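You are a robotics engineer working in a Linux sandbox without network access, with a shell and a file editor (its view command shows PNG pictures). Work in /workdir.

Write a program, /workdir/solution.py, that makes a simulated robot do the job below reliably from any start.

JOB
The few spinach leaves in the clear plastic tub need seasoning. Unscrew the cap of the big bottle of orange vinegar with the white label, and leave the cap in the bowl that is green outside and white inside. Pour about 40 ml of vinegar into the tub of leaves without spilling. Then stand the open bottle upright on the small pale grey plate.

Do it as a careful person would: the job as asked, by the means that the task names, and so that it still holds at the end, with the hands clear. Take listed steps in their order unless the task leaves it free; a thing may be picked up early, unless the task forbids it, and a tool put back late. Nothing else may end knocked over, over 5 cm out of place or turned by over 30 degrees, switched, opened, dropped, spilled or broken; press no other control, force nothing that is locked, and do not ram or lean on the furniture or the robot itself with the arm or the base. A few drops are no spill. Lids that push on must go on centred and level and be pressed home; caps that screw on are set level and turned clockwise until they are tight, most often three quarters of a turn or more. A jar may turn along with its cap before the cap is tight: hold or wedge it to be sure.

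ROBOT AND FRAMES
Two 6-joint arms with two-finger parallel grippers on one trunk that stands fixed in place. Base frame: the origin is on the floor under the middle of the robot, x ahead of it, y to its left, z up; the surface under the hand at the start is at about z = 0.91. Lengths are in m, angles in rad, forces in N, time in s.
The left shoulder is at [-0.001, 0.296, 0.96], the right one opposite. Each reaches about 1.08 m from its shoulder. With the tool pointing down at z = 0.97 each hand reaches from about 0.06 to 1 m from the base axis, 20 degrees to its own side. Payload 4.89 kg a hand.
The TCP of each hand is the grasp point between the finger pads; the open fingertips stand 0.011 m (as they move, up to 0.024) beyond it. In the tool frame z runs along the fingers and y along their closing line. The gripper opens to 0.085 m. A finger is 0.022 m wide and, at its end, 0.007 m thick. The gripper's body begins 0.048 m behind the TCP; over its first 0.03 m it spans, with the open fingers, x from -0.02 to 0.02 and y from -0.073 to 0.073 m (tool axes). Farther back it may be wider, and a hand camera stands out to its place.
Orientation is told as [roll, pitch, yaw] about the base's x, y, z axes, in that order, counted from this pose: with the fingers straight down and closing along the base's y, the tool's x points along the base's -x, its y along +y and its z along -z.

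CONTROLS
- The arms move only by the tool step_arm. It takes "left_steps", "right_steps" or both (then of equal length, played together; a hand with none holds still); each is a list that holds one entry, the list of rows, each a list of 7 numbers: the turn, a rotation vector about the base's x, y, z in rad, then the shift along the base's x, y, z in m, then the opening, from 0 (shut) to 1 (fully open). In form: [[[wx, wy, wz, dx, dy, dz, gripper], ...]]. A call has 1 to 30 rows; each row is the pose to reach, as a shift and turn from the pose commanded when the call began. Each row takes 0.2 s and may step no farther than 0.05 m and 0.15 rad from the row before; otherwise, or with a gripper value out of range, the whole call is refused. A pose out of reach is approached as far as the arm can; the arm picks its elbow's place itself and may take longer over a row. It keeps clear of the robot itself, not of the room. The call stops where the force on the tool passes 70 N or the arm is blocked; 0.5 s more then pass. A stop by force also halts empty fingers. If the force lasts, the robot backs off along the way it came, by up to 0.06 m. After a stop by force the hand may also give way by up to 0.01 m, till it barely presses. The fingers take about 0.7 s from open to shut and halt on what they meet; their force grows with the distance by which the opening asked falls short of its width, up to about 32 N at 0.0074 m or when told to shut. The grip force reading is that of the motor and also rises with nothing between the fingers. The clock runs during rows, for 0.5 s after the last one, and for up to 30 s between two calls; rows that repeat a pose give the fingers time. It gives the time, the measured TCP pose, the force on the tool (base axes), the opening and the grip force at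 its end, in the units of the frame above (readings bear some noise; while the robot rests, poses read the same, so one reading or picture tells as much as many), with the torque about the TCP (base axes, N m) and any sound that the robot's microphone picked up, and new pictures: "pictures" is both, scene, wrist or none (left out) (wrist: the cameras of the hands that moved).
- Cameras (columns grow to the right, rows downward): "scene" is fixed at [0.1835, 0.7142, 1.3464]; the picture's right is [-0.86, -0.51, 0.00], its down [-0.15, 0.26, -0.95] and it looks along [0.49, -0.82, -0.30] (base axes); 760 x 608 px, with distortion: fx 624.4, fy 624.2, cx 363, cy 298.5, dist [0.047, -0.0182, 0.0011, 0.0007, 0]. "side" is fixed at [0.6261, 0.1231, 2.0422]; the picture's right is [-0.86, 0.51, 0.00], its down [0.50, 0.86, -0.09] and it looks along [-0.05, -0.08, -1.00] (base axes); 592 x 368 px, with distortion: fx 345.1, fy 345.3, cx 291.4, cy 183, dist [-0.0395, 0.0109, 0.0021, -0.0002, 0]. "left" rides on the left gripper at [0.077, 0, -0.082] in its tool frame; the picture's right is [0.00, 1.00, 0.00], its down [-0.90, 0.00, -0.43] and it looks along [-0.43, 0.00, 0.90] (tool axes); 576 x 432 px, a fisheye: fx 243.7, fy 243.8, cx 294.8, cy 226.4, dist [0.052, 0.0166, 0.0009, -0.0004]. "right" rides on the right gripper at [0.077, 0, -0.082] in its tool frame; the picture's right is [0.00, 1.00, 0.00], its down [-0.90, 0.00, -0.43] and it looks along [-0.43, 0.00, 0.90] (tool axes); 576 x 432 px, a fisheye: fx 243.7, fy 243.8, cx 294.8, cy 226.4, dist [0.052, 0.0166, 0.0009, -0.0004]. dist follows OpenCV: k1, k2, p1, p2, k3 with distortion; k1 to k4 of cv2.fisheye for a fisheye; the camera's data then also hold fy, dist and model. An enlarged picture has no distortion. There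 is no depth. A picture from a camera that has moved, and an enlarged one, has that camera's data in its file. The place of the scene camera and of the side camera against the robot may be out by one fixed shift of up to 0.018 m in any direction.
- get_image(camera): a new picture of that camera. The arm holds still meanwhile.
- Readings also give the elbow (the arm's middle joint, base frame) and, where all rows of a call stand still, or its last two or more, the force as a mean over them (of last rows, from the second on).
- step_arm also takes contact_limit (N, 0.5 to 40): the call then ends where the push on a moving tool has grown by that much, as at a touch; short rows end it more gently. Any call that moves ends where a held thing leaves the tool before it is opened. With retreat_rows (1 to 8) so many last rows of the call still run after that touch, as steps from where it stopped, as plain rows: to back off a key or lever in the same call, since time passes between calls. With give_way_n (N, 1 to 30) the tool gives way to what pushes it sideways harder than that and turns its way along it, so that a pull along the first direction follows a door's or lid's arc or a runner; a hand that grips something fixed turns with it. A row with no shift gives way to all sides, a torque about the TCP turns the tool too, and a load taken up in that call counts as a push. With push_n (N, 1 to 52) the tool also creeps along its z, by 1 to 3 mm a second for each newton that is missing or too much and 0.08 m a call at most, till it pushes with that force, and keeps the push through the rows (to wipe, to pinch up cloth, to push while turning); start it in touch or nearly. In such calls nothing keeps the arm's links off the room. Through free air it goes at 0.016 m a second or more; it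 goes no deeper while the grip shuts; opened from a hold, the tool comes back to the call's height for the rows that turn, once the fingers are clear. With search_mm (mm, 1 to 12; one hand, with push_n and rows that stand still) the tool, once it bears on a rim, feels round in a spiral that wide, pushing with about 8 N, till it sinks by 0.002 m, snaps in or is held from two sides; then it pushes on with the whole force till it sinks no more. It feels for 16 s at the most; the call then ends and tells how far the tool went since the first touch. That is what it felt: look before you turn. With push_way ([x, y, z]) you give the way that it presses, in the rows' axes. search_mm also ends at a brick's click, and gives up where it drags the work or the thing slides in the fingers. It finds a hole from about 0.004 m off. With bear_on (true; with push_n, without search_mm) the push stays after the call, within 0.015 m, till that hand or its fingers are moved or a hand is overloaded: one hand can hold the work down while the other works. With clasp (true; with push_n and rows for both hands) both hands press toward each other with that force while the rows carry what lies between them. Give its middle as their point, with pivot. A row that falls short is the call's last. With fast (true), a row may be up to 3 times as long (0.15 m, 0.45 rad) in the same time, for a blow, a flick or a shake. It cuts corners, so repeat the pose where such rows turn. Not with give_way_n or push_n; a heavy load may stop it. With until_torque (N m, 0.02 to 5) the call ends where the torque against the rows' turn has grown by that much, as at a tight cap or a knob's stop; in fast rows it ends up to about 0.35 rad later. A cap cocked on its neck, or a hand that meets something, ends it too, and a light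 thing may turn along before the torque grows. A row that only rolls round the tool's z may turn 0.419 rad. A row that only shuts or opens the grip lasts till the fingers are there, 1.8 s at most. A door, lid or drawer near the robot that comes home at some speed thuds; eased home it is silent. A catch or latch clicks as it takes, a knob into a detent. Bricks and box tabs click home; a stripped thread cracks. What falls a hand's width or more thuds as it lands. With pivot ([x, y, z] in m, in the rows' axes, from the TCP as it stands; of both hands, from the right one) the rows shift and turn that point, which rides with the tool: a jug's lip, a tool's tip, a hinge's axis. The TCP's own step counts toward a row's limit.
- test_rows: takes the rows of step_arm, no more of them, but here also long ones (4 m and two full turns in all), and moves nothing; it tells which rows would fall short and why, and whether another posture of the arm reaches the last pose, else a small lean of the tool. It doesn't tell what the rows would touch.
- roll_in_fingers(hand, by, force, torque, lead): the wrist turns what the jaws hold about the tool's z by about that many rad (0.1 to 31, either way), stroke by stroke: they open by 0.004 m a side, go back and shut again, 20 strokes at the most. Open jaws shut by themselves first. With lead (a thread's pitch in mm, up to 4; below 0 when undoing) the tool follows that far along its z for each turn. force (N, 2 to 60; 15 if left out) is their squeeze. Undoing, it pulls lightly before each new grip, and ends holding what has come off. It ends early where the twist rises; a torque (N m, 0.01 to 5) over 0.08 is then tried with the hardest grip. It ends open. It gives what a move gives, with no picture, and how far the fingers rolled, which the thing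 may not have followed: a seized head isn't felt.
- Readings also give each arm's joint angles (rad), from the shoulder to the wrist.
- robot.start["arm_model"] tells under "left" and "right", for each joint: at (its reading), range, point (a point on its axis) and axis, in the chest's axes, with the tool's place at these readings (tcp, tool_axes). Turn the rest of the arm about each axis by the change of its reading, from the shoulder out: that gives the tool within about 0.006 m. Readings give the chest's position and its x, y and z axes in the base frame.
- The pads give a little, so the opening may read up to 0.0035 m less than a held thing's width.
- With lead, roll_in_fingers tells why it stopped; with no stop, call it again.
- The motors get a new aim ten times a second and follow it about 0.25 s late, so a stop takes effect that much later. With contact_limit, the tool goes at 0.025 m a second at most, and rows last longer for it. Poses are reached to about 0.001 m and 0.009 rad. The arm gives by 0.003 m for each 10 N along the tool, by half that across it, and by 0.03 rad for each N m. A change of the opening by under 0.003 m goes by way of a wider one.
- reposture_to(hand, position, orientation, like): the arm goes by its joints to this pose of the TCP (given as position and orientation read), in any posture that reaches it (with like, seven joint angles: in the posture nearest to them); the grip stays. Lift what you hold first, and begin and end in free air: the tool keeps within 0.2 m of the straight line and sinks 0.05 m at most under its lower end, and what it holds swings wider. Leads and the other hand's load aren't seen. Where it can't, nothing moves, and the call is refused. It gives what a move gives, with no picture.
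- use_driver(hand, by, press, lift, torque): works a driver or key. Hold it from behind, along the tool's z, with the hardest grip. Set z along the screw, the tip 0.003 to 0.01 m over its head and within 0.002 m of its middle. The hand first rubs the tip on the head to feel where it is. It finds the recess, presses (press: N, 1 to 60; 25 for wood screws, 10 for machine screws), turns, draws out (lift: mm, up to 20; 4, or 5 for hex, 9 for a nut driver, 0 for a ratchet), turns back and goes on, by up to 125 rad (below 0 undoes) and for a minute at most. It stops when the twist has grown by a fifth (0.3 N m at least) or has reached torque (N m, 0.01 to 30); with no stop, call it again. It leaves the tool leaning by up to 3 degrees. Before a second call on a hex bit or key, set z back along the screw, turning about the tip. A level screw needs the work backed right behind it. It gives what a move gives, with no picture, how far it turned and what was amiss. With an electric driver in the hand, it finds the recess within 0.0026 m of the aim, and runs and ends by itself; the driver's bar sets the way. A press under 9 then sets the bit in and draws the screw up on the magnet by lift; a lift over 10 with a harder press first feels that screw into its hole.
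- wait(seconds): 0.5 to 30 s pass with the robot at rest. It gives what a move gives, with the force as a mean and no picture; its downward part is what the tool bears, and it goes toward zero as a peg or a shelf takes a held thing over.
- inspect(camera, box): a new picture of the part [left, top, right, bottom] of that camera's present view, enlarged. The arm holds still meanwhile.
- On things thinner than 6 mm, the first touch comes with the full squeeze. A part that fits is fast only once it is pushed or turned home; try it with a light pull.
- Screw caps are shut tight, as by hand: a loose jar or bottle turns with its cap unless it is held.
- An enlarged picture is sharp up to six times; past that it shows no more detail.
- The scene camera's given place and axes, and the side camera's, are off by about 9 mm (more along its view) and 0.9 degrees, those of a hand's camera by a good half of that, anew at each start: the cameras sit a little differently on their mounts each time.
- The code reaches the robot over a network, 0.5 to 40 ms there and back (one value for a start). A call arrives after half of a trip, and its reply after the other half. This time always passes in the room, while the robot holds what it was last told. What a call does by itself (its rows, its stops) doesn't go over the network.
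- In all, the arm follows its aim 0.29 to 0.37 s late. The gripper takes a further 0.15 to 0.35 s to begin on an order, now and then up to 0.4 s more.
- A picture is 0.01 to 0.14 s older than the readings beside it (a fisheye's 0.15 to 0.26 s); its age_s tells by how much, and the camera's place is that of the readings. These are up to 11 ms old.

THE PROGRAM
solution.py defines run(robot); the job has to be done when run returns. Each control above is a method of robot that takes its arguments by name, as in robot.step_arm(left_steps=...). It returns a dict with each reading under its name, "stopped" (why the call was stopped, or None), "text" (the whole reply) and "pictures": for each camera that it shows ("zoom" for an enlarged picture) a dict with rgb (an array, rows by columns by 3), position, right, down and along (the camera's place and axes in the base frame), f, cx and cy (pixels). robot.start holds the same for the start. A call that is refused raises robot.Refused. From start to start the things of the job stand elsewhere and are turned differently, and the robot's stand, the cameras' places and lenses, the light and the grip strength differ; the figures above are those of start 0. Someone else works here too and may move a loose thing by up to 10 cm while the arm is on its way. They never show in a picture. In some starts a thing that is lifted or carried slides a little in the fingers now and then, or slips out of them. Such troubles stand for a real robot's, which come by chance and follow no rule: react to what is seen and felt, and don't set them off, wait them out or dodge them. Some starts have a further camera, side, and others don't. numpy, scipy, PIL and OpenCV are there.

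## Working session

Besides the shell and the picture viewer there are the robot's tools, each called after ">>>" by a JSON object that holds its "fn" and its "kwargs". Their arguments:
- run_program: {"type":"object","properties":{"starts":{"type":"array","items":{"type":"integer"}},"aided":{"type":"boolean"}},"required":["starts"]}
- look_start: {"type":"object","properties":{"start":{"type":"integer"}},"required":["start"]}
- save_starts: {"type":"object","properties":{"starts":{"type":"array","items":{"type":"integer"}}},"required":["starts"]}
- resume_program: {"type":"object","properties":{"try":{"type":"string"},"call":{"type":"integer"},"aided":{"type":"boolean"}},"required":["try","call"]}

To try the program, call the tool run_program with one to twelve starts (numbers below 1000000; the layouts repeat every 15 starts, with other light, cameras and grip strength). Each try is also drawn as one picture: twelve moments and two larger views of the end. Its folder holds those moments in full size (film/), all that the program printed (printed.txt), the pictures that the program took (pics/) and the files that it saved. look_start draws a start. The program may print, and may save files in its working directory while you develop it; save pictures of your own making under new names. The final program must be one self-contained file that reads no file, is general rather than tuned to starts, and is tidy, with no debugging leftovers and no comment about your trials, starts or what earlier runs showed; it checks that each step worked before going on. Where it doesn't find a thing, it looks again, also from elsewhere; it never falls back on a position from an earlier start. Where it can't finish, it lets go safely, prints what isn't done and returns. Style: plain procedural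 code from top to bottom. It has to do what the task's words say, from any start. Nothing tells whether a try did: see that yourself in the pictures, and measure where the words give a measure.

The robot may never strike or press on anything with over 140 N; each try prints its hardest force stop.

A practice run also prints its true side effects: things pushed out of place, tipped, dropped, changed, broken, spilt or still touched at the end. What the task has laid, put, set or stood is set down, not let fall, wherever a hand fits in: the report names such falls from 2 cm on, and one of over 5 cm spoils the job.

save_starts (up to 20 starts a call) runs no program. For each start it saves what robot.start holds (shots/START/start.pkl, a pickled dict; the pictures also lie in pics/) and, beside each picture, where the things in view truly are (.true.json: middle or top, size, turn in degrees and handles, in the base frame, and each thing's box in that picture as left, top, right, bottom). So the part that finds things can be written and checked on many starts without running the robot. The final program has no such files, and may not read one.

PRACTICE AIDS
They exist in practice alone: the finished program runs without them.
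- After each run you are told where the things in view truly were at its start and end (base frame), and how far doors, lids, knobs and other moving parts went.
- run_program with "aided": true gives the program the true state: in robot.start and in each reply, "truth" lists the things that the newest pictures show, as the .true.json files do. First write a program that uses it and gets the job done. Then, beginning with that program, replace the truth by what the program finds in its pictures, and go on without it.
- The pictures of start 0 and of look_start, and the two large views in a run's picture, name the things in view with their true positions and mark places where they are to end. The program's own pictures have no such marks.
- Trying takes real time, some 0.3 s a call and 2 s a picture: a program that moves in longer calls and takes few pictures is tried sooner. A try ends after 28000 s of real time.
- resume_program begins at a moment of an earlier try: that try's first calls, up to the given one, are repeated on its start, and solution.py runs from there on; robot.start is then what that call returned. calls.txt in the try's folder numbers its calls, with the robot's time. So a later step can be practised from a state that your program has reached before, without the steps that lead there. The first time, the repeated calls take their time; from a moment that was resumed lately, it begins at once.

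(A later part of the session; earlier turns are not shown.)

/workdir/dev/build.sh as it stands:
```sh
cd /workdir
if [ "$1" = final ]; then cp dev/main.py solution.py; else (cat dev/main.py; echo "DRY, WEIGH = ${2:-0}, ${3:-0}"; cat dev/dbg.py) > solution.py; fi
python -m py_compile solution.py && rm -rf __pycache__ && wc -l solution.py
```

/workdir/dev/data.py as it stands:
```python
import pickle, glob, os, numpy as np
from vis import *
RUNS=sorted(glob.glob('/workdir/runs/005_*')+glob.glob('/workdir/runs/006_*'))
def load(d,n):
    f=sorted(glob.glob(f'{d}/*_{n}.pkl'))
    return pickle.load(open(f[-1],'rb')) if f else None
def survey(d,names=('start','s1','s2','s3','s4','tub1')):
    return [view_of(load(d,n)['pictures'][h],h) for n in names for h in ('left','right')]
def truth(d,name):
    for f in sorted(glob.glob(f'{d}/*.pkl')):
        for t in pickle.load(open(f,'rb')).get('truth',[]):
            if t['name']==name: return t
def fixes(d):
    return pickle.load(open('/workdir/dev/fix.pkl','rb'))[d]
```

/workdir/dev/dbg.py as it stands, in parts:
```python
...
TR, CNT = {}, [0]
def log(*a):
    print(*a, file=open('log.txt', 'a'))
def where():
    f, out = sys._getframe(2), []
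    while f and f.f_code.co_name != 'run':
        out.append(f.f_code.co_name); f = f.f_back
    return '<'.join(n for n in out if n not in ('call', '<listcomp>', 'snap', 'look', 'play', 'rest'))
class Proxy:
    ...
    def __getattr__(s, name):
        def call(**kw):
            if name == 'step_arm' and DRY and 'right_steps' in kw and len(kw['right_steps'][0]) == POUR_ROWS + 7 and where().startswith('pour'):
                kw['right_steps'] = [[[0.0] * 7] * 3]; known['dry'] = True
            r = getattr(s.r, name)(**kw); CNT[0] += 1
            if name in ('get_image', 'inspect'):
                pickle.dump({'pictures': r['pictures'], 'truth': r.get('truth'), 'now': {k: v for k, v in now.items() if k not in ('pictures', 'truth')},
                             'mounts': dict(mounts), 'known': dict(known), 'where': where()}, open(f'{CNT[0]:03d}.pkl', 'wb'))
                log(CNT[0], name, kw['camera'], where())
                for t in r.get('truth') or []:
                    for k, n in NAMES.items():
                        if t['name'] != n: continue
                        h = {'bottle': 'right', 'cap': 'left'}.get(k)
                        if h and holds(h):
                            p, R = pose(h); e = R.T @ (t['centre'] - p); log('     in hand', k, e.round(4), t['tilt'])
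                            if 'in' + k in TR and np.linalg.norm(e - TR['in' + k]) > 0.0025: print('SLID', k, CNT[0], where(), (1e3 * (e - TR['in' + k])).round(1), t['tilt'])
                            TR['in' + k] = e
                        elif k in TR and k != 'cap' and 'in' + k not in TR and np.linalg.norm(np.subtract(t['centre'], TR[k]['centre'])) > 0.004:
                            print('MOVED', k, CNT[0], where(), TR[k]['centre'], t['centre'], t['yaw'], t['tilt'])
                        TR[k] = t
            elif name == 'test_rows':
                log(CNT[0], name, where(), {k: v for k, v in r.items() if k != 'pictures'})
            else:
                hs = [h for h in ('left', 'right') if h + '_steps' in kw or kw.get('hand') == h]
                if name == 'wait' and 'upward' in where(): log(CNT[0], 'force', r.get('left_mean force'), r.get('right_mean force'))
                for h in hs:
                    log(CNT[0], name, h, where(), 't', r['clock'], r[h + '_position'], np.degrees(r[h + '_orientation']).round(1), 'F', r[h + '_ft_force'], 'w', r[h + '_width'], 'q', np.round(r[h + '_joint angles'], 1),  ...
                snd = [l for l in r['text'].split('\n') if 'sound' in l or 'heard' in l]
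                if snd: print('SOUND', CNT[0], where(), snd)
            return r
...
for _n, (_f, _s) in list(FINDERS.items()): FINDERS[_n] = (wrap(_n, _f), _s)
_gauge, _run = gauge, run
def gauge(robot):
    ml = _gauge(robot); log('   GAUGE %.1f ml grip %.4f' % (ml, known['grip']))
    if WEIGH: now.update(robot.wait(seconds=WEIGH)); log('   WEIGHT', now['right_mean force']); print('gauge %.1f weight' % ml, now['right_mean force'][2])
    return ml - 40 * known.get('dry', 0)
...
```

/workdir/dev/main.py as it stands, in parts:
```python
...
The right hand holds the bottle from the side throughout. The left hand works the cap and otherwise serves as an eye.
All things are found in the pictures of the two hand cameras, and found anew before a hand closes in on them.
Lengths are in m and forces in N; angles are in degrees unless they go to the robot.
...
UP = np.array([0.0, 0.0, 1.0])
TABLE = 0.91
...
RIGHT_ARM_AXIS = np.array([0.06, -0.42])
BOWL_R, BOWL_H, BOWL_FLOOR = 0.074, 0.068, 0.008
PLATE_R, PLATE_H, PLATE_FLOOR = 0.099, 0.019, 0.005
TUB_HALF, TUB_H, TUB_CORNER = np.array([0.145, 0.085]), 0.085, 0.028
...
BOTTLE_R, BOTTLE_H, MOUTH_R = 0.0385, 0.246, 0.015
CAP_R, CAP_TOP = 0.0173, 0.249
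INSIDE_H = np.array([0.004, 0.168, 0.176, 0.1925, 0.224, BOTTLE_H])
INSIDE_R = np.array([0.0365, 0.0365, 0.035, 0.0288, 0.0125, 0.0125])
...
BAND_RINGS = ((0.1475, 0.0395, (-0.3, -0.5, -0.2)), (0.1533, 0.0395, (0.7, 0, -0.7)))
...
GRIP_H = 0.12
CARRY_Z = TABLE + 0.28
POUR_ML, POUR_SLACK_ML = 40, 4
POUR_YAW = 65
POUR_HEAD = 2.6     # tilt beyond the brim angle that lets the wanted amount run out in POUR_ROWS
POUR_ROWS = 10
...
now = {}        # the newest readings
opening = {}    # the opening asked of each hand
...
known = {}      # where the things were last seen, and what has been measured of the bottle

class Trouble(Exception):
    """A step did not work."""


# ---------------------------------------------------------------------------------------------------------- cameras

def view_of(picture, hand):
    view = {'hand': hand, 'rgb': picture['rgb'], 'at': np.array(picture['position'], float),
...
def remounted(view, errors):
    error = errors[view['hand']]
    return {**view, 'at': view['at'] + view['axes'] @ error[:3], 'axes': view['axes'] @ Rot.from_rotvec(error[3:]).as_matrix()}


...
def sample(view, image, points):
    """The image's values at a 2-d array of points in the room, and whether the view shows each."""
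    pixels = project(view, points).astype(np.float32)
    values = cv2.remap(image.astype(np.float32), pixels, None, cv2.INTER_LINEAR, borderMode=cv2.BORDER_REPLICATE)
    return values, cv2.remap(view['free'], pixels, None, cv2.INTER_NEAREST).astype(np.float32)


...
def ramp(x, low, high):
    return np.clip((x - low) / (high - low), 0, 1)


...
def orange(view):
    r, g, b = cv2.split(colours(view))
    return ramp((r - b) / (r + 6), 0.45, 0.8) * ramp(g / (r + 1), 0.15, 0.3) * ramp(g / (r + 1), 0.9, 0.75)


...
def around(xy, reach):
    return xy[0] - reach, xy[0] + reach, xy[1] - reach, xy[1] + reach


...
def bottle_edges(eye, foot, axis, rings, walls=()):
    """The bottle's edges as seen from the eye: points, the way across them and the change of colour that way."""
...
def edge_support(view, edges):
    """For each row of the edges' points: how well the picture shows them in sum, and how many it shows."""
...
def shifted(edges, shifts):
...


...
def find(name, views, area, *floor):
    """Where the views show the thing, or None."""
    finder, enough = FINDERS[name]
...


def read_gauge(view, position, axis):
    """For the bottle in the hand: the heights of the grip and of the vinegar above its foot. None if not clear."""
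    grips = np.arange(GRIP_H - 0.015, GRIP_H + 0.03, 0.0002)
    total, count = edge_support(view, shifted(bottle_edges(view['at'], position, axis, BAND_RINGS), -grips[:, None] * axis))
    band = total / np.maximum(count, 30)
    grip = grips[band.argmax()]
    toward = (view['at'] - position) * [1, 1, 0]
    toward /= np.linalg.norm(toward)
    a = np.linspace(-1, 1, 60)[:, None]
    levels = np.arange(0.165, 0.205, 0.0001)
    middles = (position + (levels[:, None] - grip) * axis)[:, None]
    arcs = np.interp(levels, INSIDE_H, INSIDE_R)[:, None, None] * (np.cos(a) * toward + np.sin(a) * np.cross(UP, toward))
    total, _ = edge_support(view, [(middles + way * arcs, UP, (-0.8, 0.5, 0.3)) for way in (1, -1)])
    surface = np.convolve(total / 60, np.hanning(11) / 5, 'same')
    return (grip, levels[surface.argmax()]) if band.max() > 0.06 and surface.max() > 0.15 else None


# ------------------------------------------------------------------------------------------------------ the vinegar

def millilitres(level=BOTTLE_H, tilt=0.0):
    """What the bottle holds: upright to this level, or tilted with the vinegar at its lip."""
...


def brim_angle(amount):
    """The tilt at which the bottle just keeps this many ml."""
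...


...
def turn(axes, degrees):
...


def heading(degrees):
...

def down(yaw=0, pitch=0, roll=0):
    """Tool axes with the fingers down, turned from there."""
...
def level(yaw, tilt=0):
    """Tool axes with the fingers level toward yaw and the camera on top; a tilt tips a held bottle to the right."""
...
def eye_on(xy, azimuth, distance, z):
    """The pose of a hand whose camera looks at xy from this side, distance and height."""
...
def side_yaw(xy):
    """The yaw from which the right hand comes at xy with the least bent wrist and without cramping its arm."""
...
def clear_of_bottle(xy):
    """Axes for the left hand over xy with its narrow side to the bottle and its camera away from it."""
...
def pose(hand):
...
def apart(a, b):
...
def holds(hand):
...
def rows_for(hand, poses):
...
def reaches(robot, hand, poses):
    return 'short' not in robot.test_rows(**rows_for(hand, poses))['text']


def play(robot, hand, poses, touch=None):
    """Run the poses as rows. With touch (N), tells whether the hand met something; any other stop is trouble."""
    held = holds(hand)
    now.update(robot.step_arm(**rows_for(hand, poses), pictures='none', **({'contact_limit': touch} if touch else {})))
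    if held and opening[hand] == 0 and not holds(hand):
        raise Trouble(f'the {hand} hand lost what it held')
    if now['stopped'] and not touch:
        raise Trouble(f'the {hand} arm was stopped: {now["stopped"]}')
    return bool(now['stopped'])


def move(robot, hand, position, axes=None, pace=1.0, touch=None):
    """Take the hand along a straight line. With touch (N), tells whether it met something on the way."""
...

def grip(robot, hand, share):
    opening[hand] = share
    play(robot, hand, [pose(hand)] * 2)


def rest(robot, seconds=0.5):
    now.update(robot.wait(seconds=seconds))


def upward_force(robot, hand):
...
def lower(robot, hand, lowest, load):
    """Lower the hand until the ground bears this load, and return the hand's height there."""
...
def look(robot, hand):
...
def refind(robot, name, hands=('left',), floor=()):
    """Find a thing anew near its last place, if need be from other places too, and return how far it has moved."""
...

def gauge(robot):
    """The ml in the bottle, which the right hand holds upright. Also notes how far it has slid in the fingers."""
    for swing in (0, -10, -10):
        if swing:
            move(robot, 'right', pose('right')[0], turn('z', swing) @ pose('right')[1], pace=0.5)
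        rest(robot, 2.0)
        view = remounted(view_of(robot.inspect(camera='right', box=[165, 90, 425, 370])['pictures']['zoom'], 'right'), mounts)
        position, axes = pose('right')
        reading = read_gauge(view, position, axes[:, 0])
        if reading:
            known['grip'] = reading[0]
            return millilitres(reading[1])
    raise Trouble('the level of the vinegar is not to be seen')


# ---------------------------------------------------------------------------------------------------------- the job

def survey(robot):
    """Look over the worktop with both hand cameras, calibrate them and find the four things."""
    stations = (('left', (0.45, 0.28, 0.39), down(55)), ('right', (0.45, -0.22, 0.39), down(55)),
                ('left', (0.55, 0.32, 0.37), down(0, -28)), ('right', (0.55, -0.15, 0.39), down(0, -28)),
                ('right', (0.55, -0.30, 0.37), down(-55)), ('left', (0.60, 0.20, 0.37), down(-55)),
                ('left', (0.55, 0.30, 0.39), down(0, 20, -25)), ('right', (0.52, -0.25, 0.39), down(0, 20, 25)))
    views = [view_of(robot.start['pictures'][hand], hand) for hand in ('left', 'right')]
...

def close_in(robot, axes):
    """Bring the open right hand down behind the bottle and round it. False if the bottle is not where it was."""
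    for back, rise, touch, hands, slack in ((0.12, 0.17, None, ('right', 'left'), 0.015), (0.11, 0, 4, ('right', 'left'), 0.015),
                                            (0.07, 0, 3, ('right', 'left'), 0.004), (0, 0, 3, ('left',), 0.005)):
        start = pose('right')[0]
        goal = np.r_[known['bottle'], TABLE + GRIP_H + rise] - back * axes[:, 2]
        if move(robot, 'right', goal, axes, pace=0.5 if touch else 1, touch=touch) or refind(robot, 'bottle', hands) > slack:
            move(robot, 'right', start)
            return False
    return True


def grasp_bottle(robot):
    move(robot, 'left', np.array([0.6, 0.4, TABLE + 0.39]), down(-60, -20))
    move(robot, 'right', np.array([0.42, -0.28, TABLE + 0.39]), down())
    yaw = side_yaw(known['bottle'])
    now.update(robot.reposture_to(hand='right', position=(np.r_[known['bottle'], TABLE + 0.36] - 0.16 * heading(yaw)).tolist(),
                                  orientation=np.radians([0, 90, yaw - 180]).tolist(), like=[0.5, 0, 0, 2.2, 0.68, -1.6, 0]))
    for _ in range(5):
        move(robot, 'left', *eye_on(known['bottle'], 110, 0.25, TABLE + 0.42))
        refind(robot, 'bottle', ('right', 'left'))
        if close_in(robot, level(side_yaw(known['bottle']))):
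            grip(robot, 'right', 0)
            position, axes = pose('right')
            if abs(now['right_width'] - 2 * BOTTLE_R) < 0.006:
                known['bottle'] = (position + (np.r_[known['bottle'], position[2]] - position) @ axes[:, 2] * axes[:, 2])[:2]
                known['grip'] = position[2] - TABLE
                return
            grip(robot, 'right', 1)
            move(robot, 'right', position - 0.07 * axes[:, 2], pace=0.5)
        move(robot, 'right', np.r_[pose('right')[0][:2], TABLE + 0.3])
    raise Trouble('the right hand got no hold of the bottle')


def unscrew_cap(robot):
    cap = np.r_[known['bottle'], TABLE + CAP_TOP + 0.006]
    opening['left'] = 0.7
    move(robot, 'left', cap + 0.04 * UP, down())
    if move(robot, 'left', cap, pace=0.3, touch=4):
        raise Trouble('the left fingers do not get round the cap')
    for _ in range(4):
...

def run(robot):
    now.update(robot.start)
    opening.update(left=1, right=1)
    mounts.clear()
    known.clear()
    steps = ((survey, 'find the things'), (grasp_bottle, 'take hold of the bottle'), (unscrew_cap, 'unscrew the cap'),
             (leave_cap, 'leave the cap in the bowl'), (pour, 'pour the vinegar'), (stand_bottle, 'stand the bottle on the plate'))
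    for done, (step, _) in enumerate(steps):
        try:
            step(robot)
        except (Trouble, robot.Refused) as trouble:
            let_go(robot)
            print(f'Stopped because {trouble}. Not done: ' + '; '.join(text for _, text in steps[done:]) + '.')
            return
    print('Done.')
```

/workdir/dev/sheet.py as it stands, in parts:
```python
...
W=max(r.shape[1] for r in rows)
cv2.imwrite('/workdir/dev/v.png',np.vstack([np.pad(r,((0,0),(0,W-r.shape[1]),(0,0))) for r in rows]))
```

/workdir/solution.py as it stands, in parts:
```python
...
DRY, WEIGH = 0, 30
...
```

View /workdir/runs/008_start6/film.png

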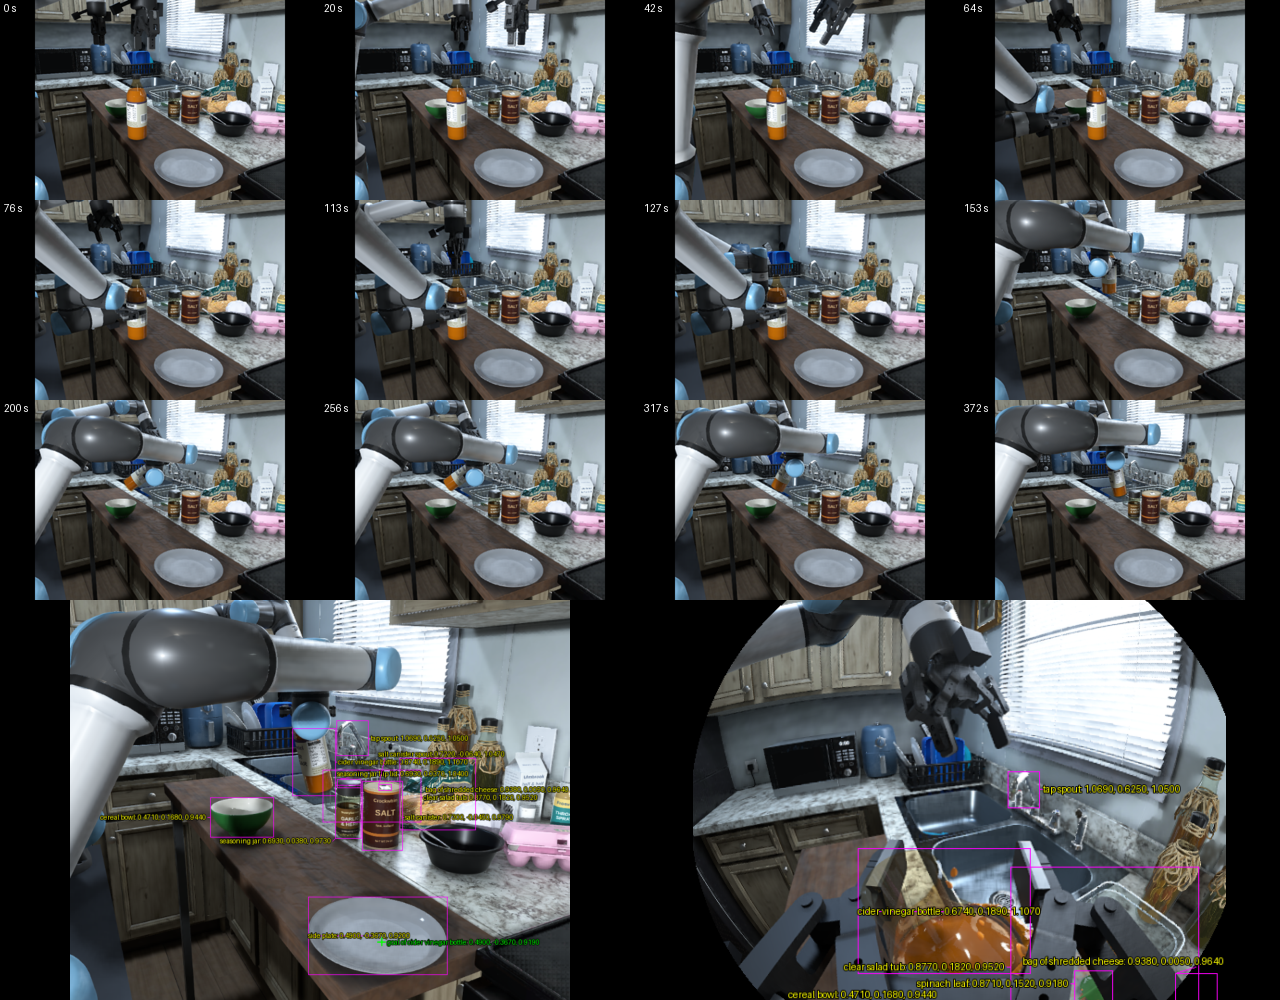

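```bash
cd /workdir
cat > dev/show.py <<'EOF'
import sys, pickle, cv2, numpy as np
# show.py cols H runs/X 85 88 ...
cols=int(sys.argv[1]); H=int(sys.argv[2]); ims=[]
for a in sys.argv[3:]:
    if a.startswith('runs/'): run=a; continue
    r=pickle.load(open(f'{run}/{int(a):03d}.pkl','rb'))
    im=list(r['pictures'].values())[0]['rgb'][:,:,::-1].copy()
    im=cv2.resize(im,(round(im.shape[1]*H/im.shape[0]),H),interpolation=cv2.INTER_AREA)
    cv2.putText(im,run[5:]+' '+a,(3,14),0,0.45,(0,255,255),1); ims.append(im)
rows=[np.hstack(ims[k:k+cols]) for k in range(0,len(ims),cols)]
W=max(r.shape[1] for r in rows)
cv2.imwrite('/workdir/dev/v.png',np.vstack([np.pad(r,((0,0),(0,W-r.shape[1]),(0,0))) for r in rows]))
EOF
python dev/show.py 3 400 runs/008_start6 85 88 106 91 95 131; tail -n 12 runs/008_start6/log.txt | cut -c1-260
```

```text
   WEIGHT [0.02, 0.0, -10.97]
142 get_image left refind<pour
     in hand bottle [-0.0539  0.0013  0.0015] 4
   FIND tub 1 [0.821 0.193 3.   ] score 0.41 err [4. 3.] 5.0 cpu 1.6
143 step_arm right move<tip<pour t 357.4 [0.6729, 0.2198, 1.171] [-90.2  60.4 154.3] F [0.3, -0.1, -10.1] w 0.074 q [ 0.5  0.6  0.   1.   0.1 -0.9  0.5] 
144 step_arm right move<tip<pour t 359.4 [0.6793, 0.2333, 1.1171] [-90.2  27.7 154.9] F [0.7, -0.8, -10.8] w 0.074 q [ 0.5  0.7  0.   1.   0.2 -0.9  1.1] 
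146 get_image left refind<pour
     in hand bottle [-0.0575  0.0023  0.0018] 60
   FIND tub 1 [0.82  0.194 4.5  ] score 0.50 err [3. 4.] 5.0 cpu 1.5
147 step_arm right pour t 366.7 [0.6782, 0.2294, 1.1273] [-90.   36.2 155. ] F [0.0, -0.2, -10.3] w 0.0683 q [ 0.5  0.7  0.   1.   0.2 -0.9  0.9] 
149 step_arm right move<tip<pour t 370.0 [0.6726, 0.2199, 1.1718] [-90.   58.7 155.1] F [-0.4, -0.1, -11.4] w 0.0683 q [ 0.5  0.6  0.   1.   0.1 -0.9  0.5] 
150 step_arm right move<tip<pour t 372.4 [0.6655, 0.2056, 1.202] [130.1  89.4  15.2] F [-4.1, 1.4, 1.9] w 0.0433 q [ 0.5  0.6  0.   1.   0.  -0.9 -0. ] stopped in row 6 (right hand): the held thing left the tool; the commanded pose is now the measured one
```

View /workdir/dev/v.png

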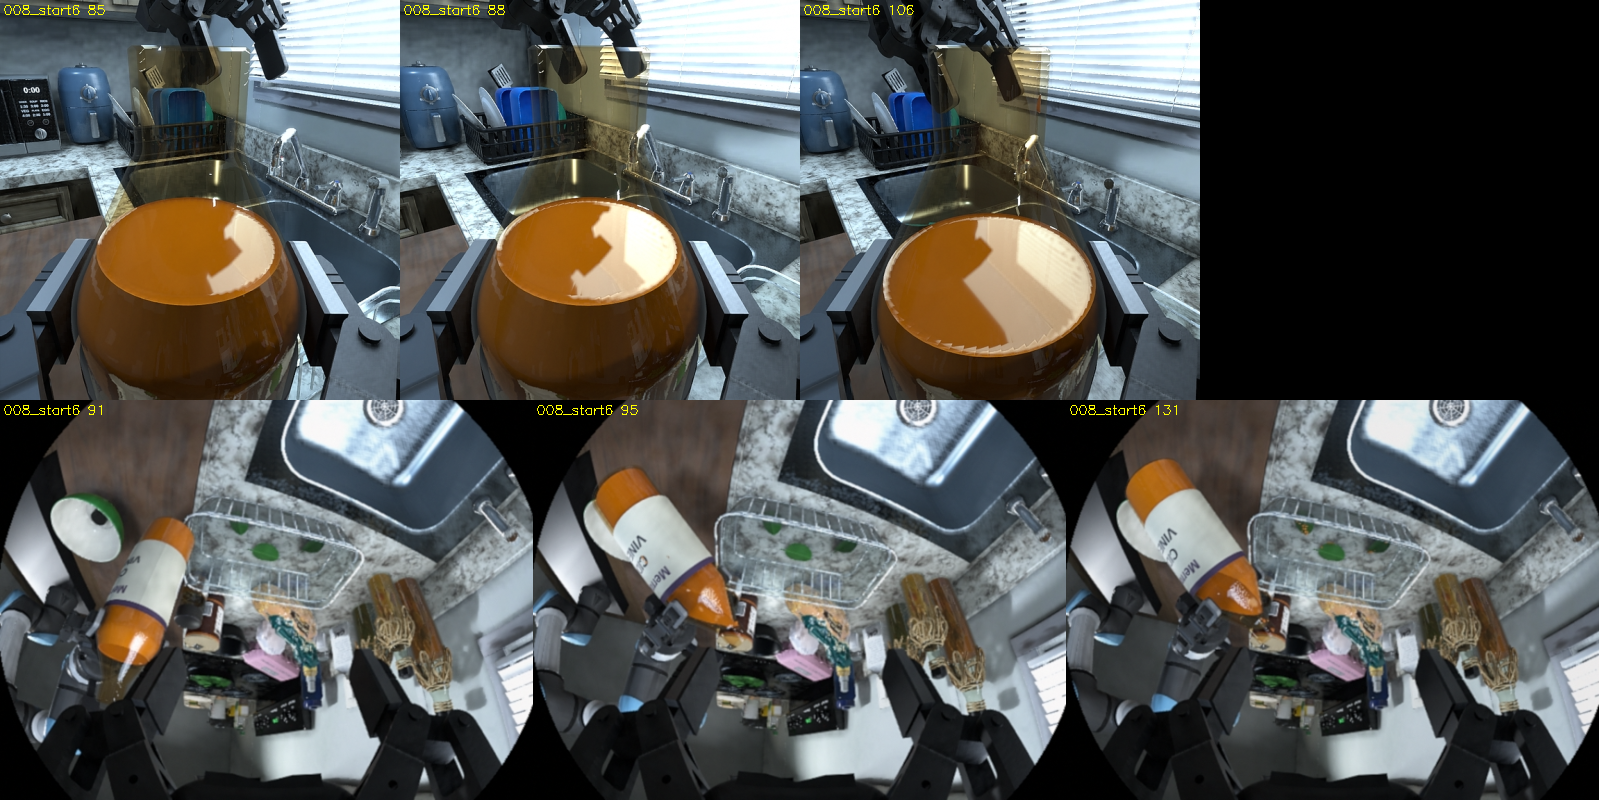

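```bash
cd /workdir/dev; python - <<'EOF'
s=open('main.py').read()
a=s.index('def read_gauge'); b=s.index('# ------------------------------------------------------------------------------------------------------ the vinegar')
s=s[:a]+'''def find_band(view, position, axis):
    """For the bottle in the hand: the height of the grip above its foot, by the top of the label, and a score."""
    grips = np.arange(GRIP_H - 0.012, GRIP_H + 0.022, 0.0002)
    slides = -grips[:, None] * axis
    total, count = edge_support(view, shifted(bottle_edges(view['at'], position, axis, BAND_RINGS), slides))
    rings = shifted(bottle_edges(view['at'], position, axis, [(h, BOTTLE_R, None) for h in (0.144, 0.151, 0.161, 0.165)]), slides)
    label, band, low, high = (sample(view, orange(view), points)[0].mean(1) for points, _, _ in rings)
    scores = total / np.maximum(count, 30) * ramp(np.minimum(low, high) - np.maximum(label, band), 0.05, 0.3)
    return grips[scores.argmax()], scores.max()


def find_surface(view, foot, axis):
    """The height of the vinegar above the bottle's foot, by the near and far edge of its surface, and a score."""
    toward = (view['at'] - foot) * [1, 1, 0]
    toward /= np.linalg.norm(toward)
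    a = np.linspace(-1, 1, 60)[:, None]
    levels = np.arange(0.165, 0.205, 0.0001)
    arcs = np.interp(levels, INSIDE_H, INSIDE_R)[:, None, None] * (np.cos(a) * toward + np.sin(a) * np.cross(UP, toward))
    middles = foot + levels[:, None, None] * axis
    total, _ = edge_support(view, [(middles + way * arcs, UP, (-0.8, 0.5, 0.3)) for way in (1, -1)])
    scores = np.convolve(total / 60, np.hanning(11) / 5, 'same')
    return levels[scores.argmax()], scores.max()


'''+s[b:]
open('main.py','w').write(s)
EOF
cat > t11.py <<'EOF'
import main as M, numpy as np, pickle, glob
from data import RUNS, load, truth, fixes
def one(tag,pic,now,fx):
    M.now.update(now); p,R=M.pose('right'); v=M.remounted(M.view_of(pic,'right'),fx)
    g,s=M.find_band(v,p,R[:,0]); l,t=M.find_surface(v,p-g*R[:,0],R[:,0]); print(tag,'grip %.4f %.2f level %.4f %.2f'%(g,s,l,t))
for d in RUNS[:3]:
    one(d[-7:],load(d,'lv0')['pictures']['zoom'],load(d,'shut'),fixes(d)); one(d[-7:],load(d,'lv1')['pictures']['zoom'],load(d,'over'),fixes(d))
for f in sorted(glob.glob('../runs/008*/*.pkl')):
    r=pickle.load(open(f,'rb'))
    if 'zoom' in r['pictures']: one(f[-7:],r['pictures']['zoom'],r['now'],r['mounts'])
EOF
python t11.py
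```

```text
_start1 grip 0.1200 0.12 level 0.1903 0.41
_start1 grip 0.1198 0.19 level 0.1920 0.64
start14 grip 0.1182 0.16 level 0.1909 0.28
start14 grip 0.1170 0.15 level 0.1909 0.60
_start6 grip 0.1196 0.24 level 0.1924 0.50
_start6 grip 0.1182 0.19 level 0.1913 0.60
085.pkl grip 0.1414 0.01 level 0.1935 0.11
088.pkl grip 0.1418 0.01 level 0.1947 0.21
103.pkl grip 0.1080 0.00 level 0.1845 0.10
106.pkl grip 0.1080 0.00 level 0.1843 0.12
121.pkl grip 0.1080 0.00 level 0.1845 0.08
124.pkl grip 0.1080 0.00 level 0.1843 0.10
139.pkl grip 0.1080 0.00 level 0.1773 0.07
```

```bash
cd /workdir/dev; python - <<'EOF'
s=open('main.py').read()
s=s.replace('''class Trouble(Exception):
    """A step did not work."""
''','''class Trouble(Exception):
    """A step did not work."""


class Slipped(Trouble):
    """A held thing has slid in the fingers or out of them."""
''')
s=s.replace("""    return 'short' not in robot.test_rows(**rows_for(hand, poses))['text']""","""    return 'every row is in reach' in robot.test_rows(**rows_for(hand, poses))['text']""")
s=s.replace("""    if held and opening[hand] == 0 and not holds(hand):
        raise Trouble(f'the {hand} hand lost what it held')
""","""    if held and (not holds(hand) or 'left the tool' in (now['stopped'] or '')):
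        raise Slipped(f'the {hand} hand lost what it held')
""")
s=s.replace("""def grip(robot, hand, share):
    opening[hand] = share
    play(robot, hand, [pose(hand)] * 2)
""","""def grip(robot, hand, share):
    opening[hand] = share
    now.update(robot.step_arm(**rows_for(hand, [pose(hand)] * 2), pictures='none'))


def rise(robot, hand, z, pace=0.7):
    if pose(hand)[0][2] < z - 0.01:
        move(robot, hand, np.r_[pose(hand)[0][:2], z], pace=pace)
""")
a=s.index('def gauge(robot)'); b=s.index('# ---------------------------------------------------------------------------------------------------------- the job')
s=s[:a]+'''def gauge(robot):
    """The ml in the bottle, which the right hand holds upright. Also checks that it has not slid far in the fingers."""
    for swing in (0, -10, -10):
        if swing:
            move(robot, 'right', pose('right')[0], turn('z', swing) @ pose('right')[1], pace=0.5)
        rest(robot, 2.0)
        view = remounted(view_of(robot.inspect(camera='right', box=[160, 110, 430, 380])['pictures']['zoom'], 'right'), mounts)
        position, axes = pose('right')
        known['grip'], score = find_band(view, position, axes[:, 0])
        if score < 0.05 or known['grip'] > GRIP_H + 0.014:
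            raise Slipped('the bottle has slid in the fingers')
        height, score = find_surface(view, position - known['grip'] * axes[:, 0], axes[:, 0])
        if score > 0.2:
            return millilitres(height)
    raise Trouble('the level of the vinegar is not to be seen')


def watch_tub(robot):
    """Take the left hand to where it sees the tub and is out of the bottle's way."""
    move(robot, 'left', *eye_on(known['tub'], 110, 0.29, TABLE + 0.36))


'''+s[b:]
a=s.index('def close_in('); b=s.index('def run(robot)')
s=s[:a]+'''def close_in(robot, axes):
    """Bring the open right hand down behind the bottle and round it. False if the bottle is not where it was."""
    both = ('right', 'left')
    for back, up, touch, hands, slack in ((0.12, 0.17, None, both, 0.015), (0.11, 0, 4, both, 0.015),
                                          (0.07, 0, 3, both, 0.004), (0, 0, 3, ('left',), 0.005)):
        start = pose('right')[0]
        goal = np.r_[known['bottle'], TABLE + GRIP_H + up] - back * axes[:, 2]
        if move(robot, 'right', goal, axes, pace=0.5 if touch else 1, touch=touch) or refind(robot, 'bottle', hands) > slack:
            move(robot, 'right', start)
            return False
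    return True


def release_bottle(robot):
    position, axes = pose('right')
    known['bottle'] = position[:2]
    grip(robot, 'right', 1)
    move(robot, 'right', position - 0.09 * axes[:, 2], pace=0.45)


def take_bottle(robot):
    """Take hold of the standing bottle from the side, with the left camera watching."""
    for _ in range(5):
        rise(robot, 'right', TABLE + 0.29)
        move(robot, 'left', *eye_on(known['bottle'], 110, 0.25, TABLE + 0.42))
        refind(robot, 'bottle', ('right', 'left'))
        if close_in(robot, level(side_yaw(known['bottle']))):
            grip(robot, 'right', 0)
            position, axes = pose('right')
            if abs(now['right_width'] - 2 * BOTTLE_R) < 0.006:
                way = axes[:2, 2]
                known['bottle'] = position[:2] + (known['bottle'] - position[:2]) @ way * way
                known['grip'] = position[2] - TABLE
                return
            release_bottle(robot)
    raise Trouble('the right hand got no hold of the bottle')


def put_back(robot):
    """Stand the bottle, however it hangs in the fingers, where it stood last and let go of it."""
    position, axes = pose('right')
    if holds('right') and apart(position, known['bottle']) > 0.02:
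        move(robot, 'right', np.r_[position[:2], CARRY_Z], level(np.degrees(np.arctan2(axes[1, 2], axes[0, 2]))), pace=0.7)
        move(robot, 'right', np.r_[known['bottle'], CARRY_Z + 0.03], level(side_yaw(known['bottle'])), pace=0.55)
    if holds('right'):
        lower(robot, 'right', TABLE + GRIP_H - 0.02, 6)
    release_bottle(robot)


def carry(robot, position, axes):
    """Take the bottle upright to this pose and return the ml in it. If it slips, stand it down and take a new grip."""
    for _ in range(5):
        if not holds('right'):
            take_bottle(robot)
        watch_tub(robot)
        try:
            if pose('right')[0][2] < CARRY_Z - 0.01:
                rise(robot, 'right', CARRY_Z, pace=0.55)
                gauge(robot)
            move(robot, 'right', position, axes, pace=0.6)
            return gauge(robot)
        except Slipped:
            put_back(robot)
    raise Trouble('the bottle does not stay in the fingers')


def hold_bottle(robot):
    """Hold the bottle with the right hand, standing where the left hand reaches its cap."""
    watch_tub(robot)
    move(robot, 'right', np.array([0.42, -0.28, TABLE + 0.39]), down())
    yaw = side_yaw(known['bottle'])
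    now.update(robot.reposture_to(hand='right', position=(np.r_[known['bottle'], TABLE + 0.36] - 0.16 * heading(yaw)).tolist(),
                                  orientation=np.radians([0, 90, yaw - 180]).tolist(), like=[0.5, 0, 0, 2.2, 0.68, -1.6, 0]))
    take_bottle(robot)
    for share in np.arange(0, 1, 0.1):
        xy = known['bottle'] + share * (known['bowl'] - known['bottle'])
        free = apart(xy, known['plate']) > PLATE_R + 0.05 and apart(xy, known['bowl']) > BOWL_R + 0.1
        if (free or not share) and reaches(robot, 'left', [(np.r_[xy, TABLE + CAP_TOP + 0.06], down())]):
            if share:
                carry(robot, np.r_[xy, CARRY_Z], level(side_yaw(xy)))
                known['bottle'] = xy
                put_back(robot)
                take_bottle(robot)
            return
    raise Trouble('the left hand does not reach the cap')


def unscrew_cap(robot):
    """Turn the cap off with the left hand and lift it clear of the neck."""
    cap = np.r_[known['bottle'], TABLE + CAP_TOP + 0.006]
    opening['left'] = 0.7
    move(robot, 'left', cap + 0.04 * UP, down())
    if move(robot, 'left', cap, pace=0.3, touch=4):
        raise Trouble('the left fingers do not get round the cap')
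    for _ in range(4):
        grip(robot, 'left', 0)
        if abs(now['left_width'] - 2 * CAP_R) > 0.005:
            raise Trouble('the left fingers are not on the cap')
        now.update(robot.roll_in_fingers(hand='left', by=-12, force=30, torque=2.0, lead=-3))
        if 'come off' in (now['stopped'] or ''):
            known['cap'] = known['bottle']
            return
    raise Trouble('the cap does not come off')


def unwind(robot):
    """Lift the left hand above the bottle and bring its wrist back to the middle of its range."""
    rise(robot, 'left', TABLE + CAP_TOP + 0.045, pace=0.4)
    position, axes = pose('left')
    move(robot, 'left', position, turn('z', -np.degrees(now['left_joint angles'][-1])) @ axes)


def fetch_cap(robot):
    """Find the cap that has slipped from the left fingers, on the neck or on the table, and take it up again."""
    grip(robot, 'left', 1)
    unwind(robot)
    views = []
    for azimuth, distance in ((110, 0.25), (60, 0.12), (160, 0.15)):
        move(robot, 'left', *eye_on(known['cap'], azimuth, distance, TABLE + 0.42))
        views.append(look(robot, 'left'))
    if find('cap', views, around(known['bottle'], 0.005), TABLE + CAP_TOP - 0.012) is not None:
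        return unscrew_cap(robot)
    known['cap'] = find('cap', views, around(known['cap'], 0.35))
    if known['cap'] is None:
        raise Trouble('the cap has slipped and is not to be seen')
    axes = clear_of_bottle(known['cap'])
    move(robot, 'left', np.r_[known['cap'], TABLE + 0.29], axes)
    if move(robot, 'left', np.r_[known['cap'], TABLE + 0.1], touch=4):
        raise Trouble('the left hand does not get at the cap')
    refind(robot, 'cap')
    opening['left'] = 0.7
    move(robot, 'left', np.r_[known['cap'], TABLE + 0.09], pace=0.3)
    rise(robot, 'left', lower(robot, 'left', TABLE, 1.5) + 0.006)
    grip(robot, 'left', 0)


def lay_cap(robot):
    """Lay the held cap in the middle of the bowl. False if the bowl has moved or the cap is not seen in it."""
    for z, slack in ((TABLE + 0.29, 0.02), (TABLE + 0.12, 0.008)):
        move(robot, 'left', np.r_[known['bowl'], z], clear_of_bottle(known['bowl']), pace=0.7)
        if refind(robot, 'bowl') > slack:
            return False
    lower(robot, 'left', TABLE + BOWL_FLOOR, 1.5)
    known['cap'] = known['bowl']
    grip(robot, 'left', 0.6)
    rise(robot, 'left', TABLE + 0.17)
    grip(robot, 'left', 1)
    refind(robot, 'bowl')
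    return find('cap', [look(robot, 'left')], around(known['bowl'], 0.01), TABLE + BOWL_FLOOR) is not None


def leave_cap(robot):
    for _ in range(6):
        try:
            if not holds('left'):
                fetch_cap(robot)
            unwind(robot)
            if lay_cap(robot):
                rise(robot, 'left', TABLE + 0.33)
                return
        except Slipped:
            known['cap'] = pose('left')[0][:2]
    raise Trouble('the cap does not get into the bowl')


def pour_pose(aim, tilt):
    """The right hand's pose at this tilt. Pouring, the lip is over the aim; upright, the bottle is clear of the tub."""
    lip = level(POUR_YAW, 74) @ [BOTTLE_H - known['grip'], MOUTH_R, 0]
    pouring = np.r_[aim - lip[:2], TABLE + TUB_H + 0.11]
    upright = np.r_[pouring[:2], CARRY_Z] - 0.04 * heading(POUR_YAW - 90) - 0.02 * heading(POUR_YAW)
    return upright + min(tilt / 60, 1) * (pouring - upright), level(POUR_YAW, tilt)


def choose_aim(robot):
    """A point over the tub, as far inside its rim as the right arm's reach allows."""
    spin = turn('z', known['tub'][2])[:2, :2]
    stream = 0.03 * np.abs(heading(POUR_YAW - 90)[:2] @ spin)
    for margin in (0.07, 0.06, 0.05, 0.04, 0.03):
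        room = np.maximum(TUB_HALF - stream - margin, 0)
        aim = known['tub'][:2] + spin @ np.clip((RIGHT_ARM_AXIS - known['tub'][:2]) @ spin, -room, room)
        if reaches(robot, 'right', [pour_pose(aim + 0.008 * heading(40)[:2], tilt) for tilt in (0, 60, 80)]):
            return aim
    raise Trouble('the tub is out of reach')


def tip(robot, aim, amount, keep):
    """Tip the bottle, which holds this amount, so far that about `keep` ml stay in it. Not if the tub has moved."""
    ready, final = brim_angle(amount) - 4, brim_angle(keep) + POUR_HEAD
    move(robot, 'right', *pour_pose(aim, ready), pace=0.7)
    if refind(robot, 'tub') < 0.025:
        tilts = np.r_[np.linspace(ready, final, 4)[1:], [final] * POUR_ROWS, np.linspace(final, ready - 4, 5)[1:]]
        play(robot, 'right', [pour_pose(aim, tilt) for tilt in tilts])
        rest(robot, 1.0)
    move(robot, 'right', *pour_pose(aim, 0), pace=0.7)


def pour(robot):
    watch_tub(robot)
    refind(robot, 'tub')
    full = None
    for _ in range(7):
        aim = choose_aim(robot)
        amount = carry(robot, *pour_pose(aim, 0))
        full = full or amount
        if full - amount > POUR_ML - POUR_SLACK_ML:
            print(f'Poured about {full - amount:.0f} ml.')
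            return
        if refind(robot, 'tub') < 0.025:
            tip(robot, aim, amount, full - POUR_ML)
    raise Trouble(f'only about {full - amount:.0f} ml ran out')


def stand_bottle(robot):
    for _ in range(5):
        carry(robot, np.r_[known['plate'], CARRY_Z], level(side_yaw(known['plate'])))
        move(robot, 'left', *eye_on(known['plate'], 100, 0.36, TABLE + 0.39))
        if refind(robot, 'plate') > 0.02:
            continue
        move(robot, 'right', np.r_[known['plate'], TABLE + known['grip'] + 0.05], pace=0.4)
        if refind(robot, 'plate') > 0.01:
            continue
        lower(robot, 'right', TABLE + GRIP_H - 0.02, 6)
        release_bottle(robot)
        refind(robot, 'bottle', ('right', 'left'), (TABLE + PLATE_FLOOR,))
        refind(robot, 'plate')
        if apart(known['bottle'], known['plate']) < 0.03:
            return
    raise Trouble('the bottle does not get onto the plate')


def drop_work_left(robot):
    if holds('left') and 'cap' in known:
        unwind(robot)
        move(robot, 'left', np.r_[known['bowl'], TABLE + 0.29], clear_of_bottle(known['bowl']))
        lower(robot, 'left', TABLE, 1.5)
    grip(robot, 'left', 0.7)
    unwind(robot)
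    if known.get('tub') is not None:
        watch_tub(robot)


def let_go(robot):
    """Put down what the hands hold and take them clear, as far as that can be done."""
    for hand, step in (('left', drop_work_left), ('right', put_back)):
        try:
            if hand == 'left' or opening['right'] == 0:
                step(robot)
        except (Trouble, robot.Refused) as trouble:
            print(f'While letting go: {trouble}.')


'''+s[b:]
s=s.replace("(grasp_bottle, 'take hold of the bottle')","(hold_bottle, 'take hold of the bottle')")
s=s.replace("rise(robot, 'left', lower(robot, 'left', TABLE, 1.5) + 0.006)","move(robot, 'left', np.r_[known['cap'], lower(robot, 'left', TABLE, 1.5) + 0.005])")
s=s.replace("POUR_HEAD = 2.6 ","POUR_HEAD = 3.0 ")
open('main.py','w').write(s)
d=open('dbg.py').read()
d=d.replace("where().startswith('pour')","where().startswith('tip')")
d=d.replace("log(CNT[0], name, where(), {k: v for k, v in r.items() if k != 'pictures'})","log(CNT[0], name, where(), r['text'][:200])")
d=d.replace("    if WEIGH: now","    if WEIGH and 'pour' in where(): now")
d=d.replace("TR['in' + k] = e\n","TR['in' + k] = e\n                        elif 'in' + k in TR: TR['in' + k] = np.array({'bottle': [0.003, 0, 0], 'cap': [0, 0, 0.013]}[k])\n")
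d=d.replace("_gauge, _run = gauge, run","""def logged(f):
    def g(*a):
        r = f(*a); log('   ', f.__name__, np.round(r, 4)); return r
    return g
find_band, find_surface = logged(find_band), logged(find_surface)
def told(f):
    def g(*a):
        print('CALL', f.__name__, CNT[0]); return f(*a)
    return g
put_back, fetch_cap = told(put_back), told(fetch_cap)
_gauge, _run = gauge, run""")
open('dbg.py','w').write(d)
EOF
sh build.sh dev 0 30
```

```text
947 solution.py
```

>>> {"fn": "run_program", "kwargs": {"starts": [6], "aided": true}}

```text
start 6: the program ran to its end; ended at 306 s after 131 calls; force stops 0; side effects: none; picture: runs/009_start6/film.png
truly, at the start (base frame, m): cider vinegar bottle middle [0.448, -0.085, 1.033], turned -66.0 degrees; cereal bowl middle [0.469, 0.168, 0.944], turned -68.0 degrees; clear salad tub middle [0.817, 0.19, 0.952], turned 5.0 degrees; side plate middle [0.49, -0.367, 0.92], turned 101.0 degrees; lid middle [0.448, -0.085, 1.152], turned -66.0 degrees; seasoning jar flip lid middle [0.693, 0.037, 1.04], turned to -0.0 degrees (shut 0.0, open 150.0); salt canister spout middle [0.722, -0.064, 1.047], turned to -0.0 degrees (shut 0.0, open 60.0); seasoning jar middle [0.693, 0.038, 0.973], turned -20.0 degrees
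truly, at the end (base frame, m): cider vinegar bottle middle [0.488, -0.37, 1.039], turned -106.0 degrees; cereal bowl middle [0.471, 0.168, 0.944], turned -67.0 degrees; clear salad tub middle [0.817, 0.19, 0.952], turned 5.0 degrees; side plate middle [0.49, -0.367, 0.92], turned 101.0 degrees; salt canister spout middle [0.722, -0.064, 1.047], turned to -0.0 degrees (shut 0.0, open 60.0); seasoning jar flip lid middle [0.693, 0.037, 1.04], turned to -0.0 degrees (shut 0.0, open 150.0); table fork middle [0.782, -0.182, 0.956], turned -50.0 degrees; black plastic bowl middle [0.807, -0.212, 0.939], turned -90.0 degrees; seasoning jar middle [0.693, 0.038, 0.973], turned -20.0 degrees; salt canister middle [0.73, -0.045, 0.979], turned -24.0 degrees; spinach leaf middle [0.743, -0.58, 0.977], turned -42.0 degrees; spinach leaf middle [0.767, -0.559, 0.973], turned 107.0 degrees; spinach leaf middle [0.739, -0.59, 0.971], turned -47.0 degrees; spinach leaf middle [0.722, -0.617, 0.979], turned 10.0 degrees; spinach leaf middle [0.768, -0.565, 0.975], turned 104.0 degrees; spinach leaf middle [0.758, -0.574, 0.969], turned -26.0 degrees
truly, parts that move: seasoning jar flip lid turns from 0 (shut) to 150 (open) degrees: -0 at the start, -0 to -0 on the way, -0 at the end; salt canister spout turns from 0 (shut) to 60 (open) degrees: -0 at the start, -0 to -0 on the way, -0 at the end; tap spout turns from 0 (shut) to -65 (open) degrees: 0 at the start, 0 to 0 on the way, 0 at the end
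SLID cap 64 refind<lay_cap<leave_cap [ 1.  -0.5 -3.9] 1
gauge 772.6 weight -11.44
gauge 772.3 weight -11.41
gauge 734.7 weight -11.05
Poured about 38 ml.
Done.
```

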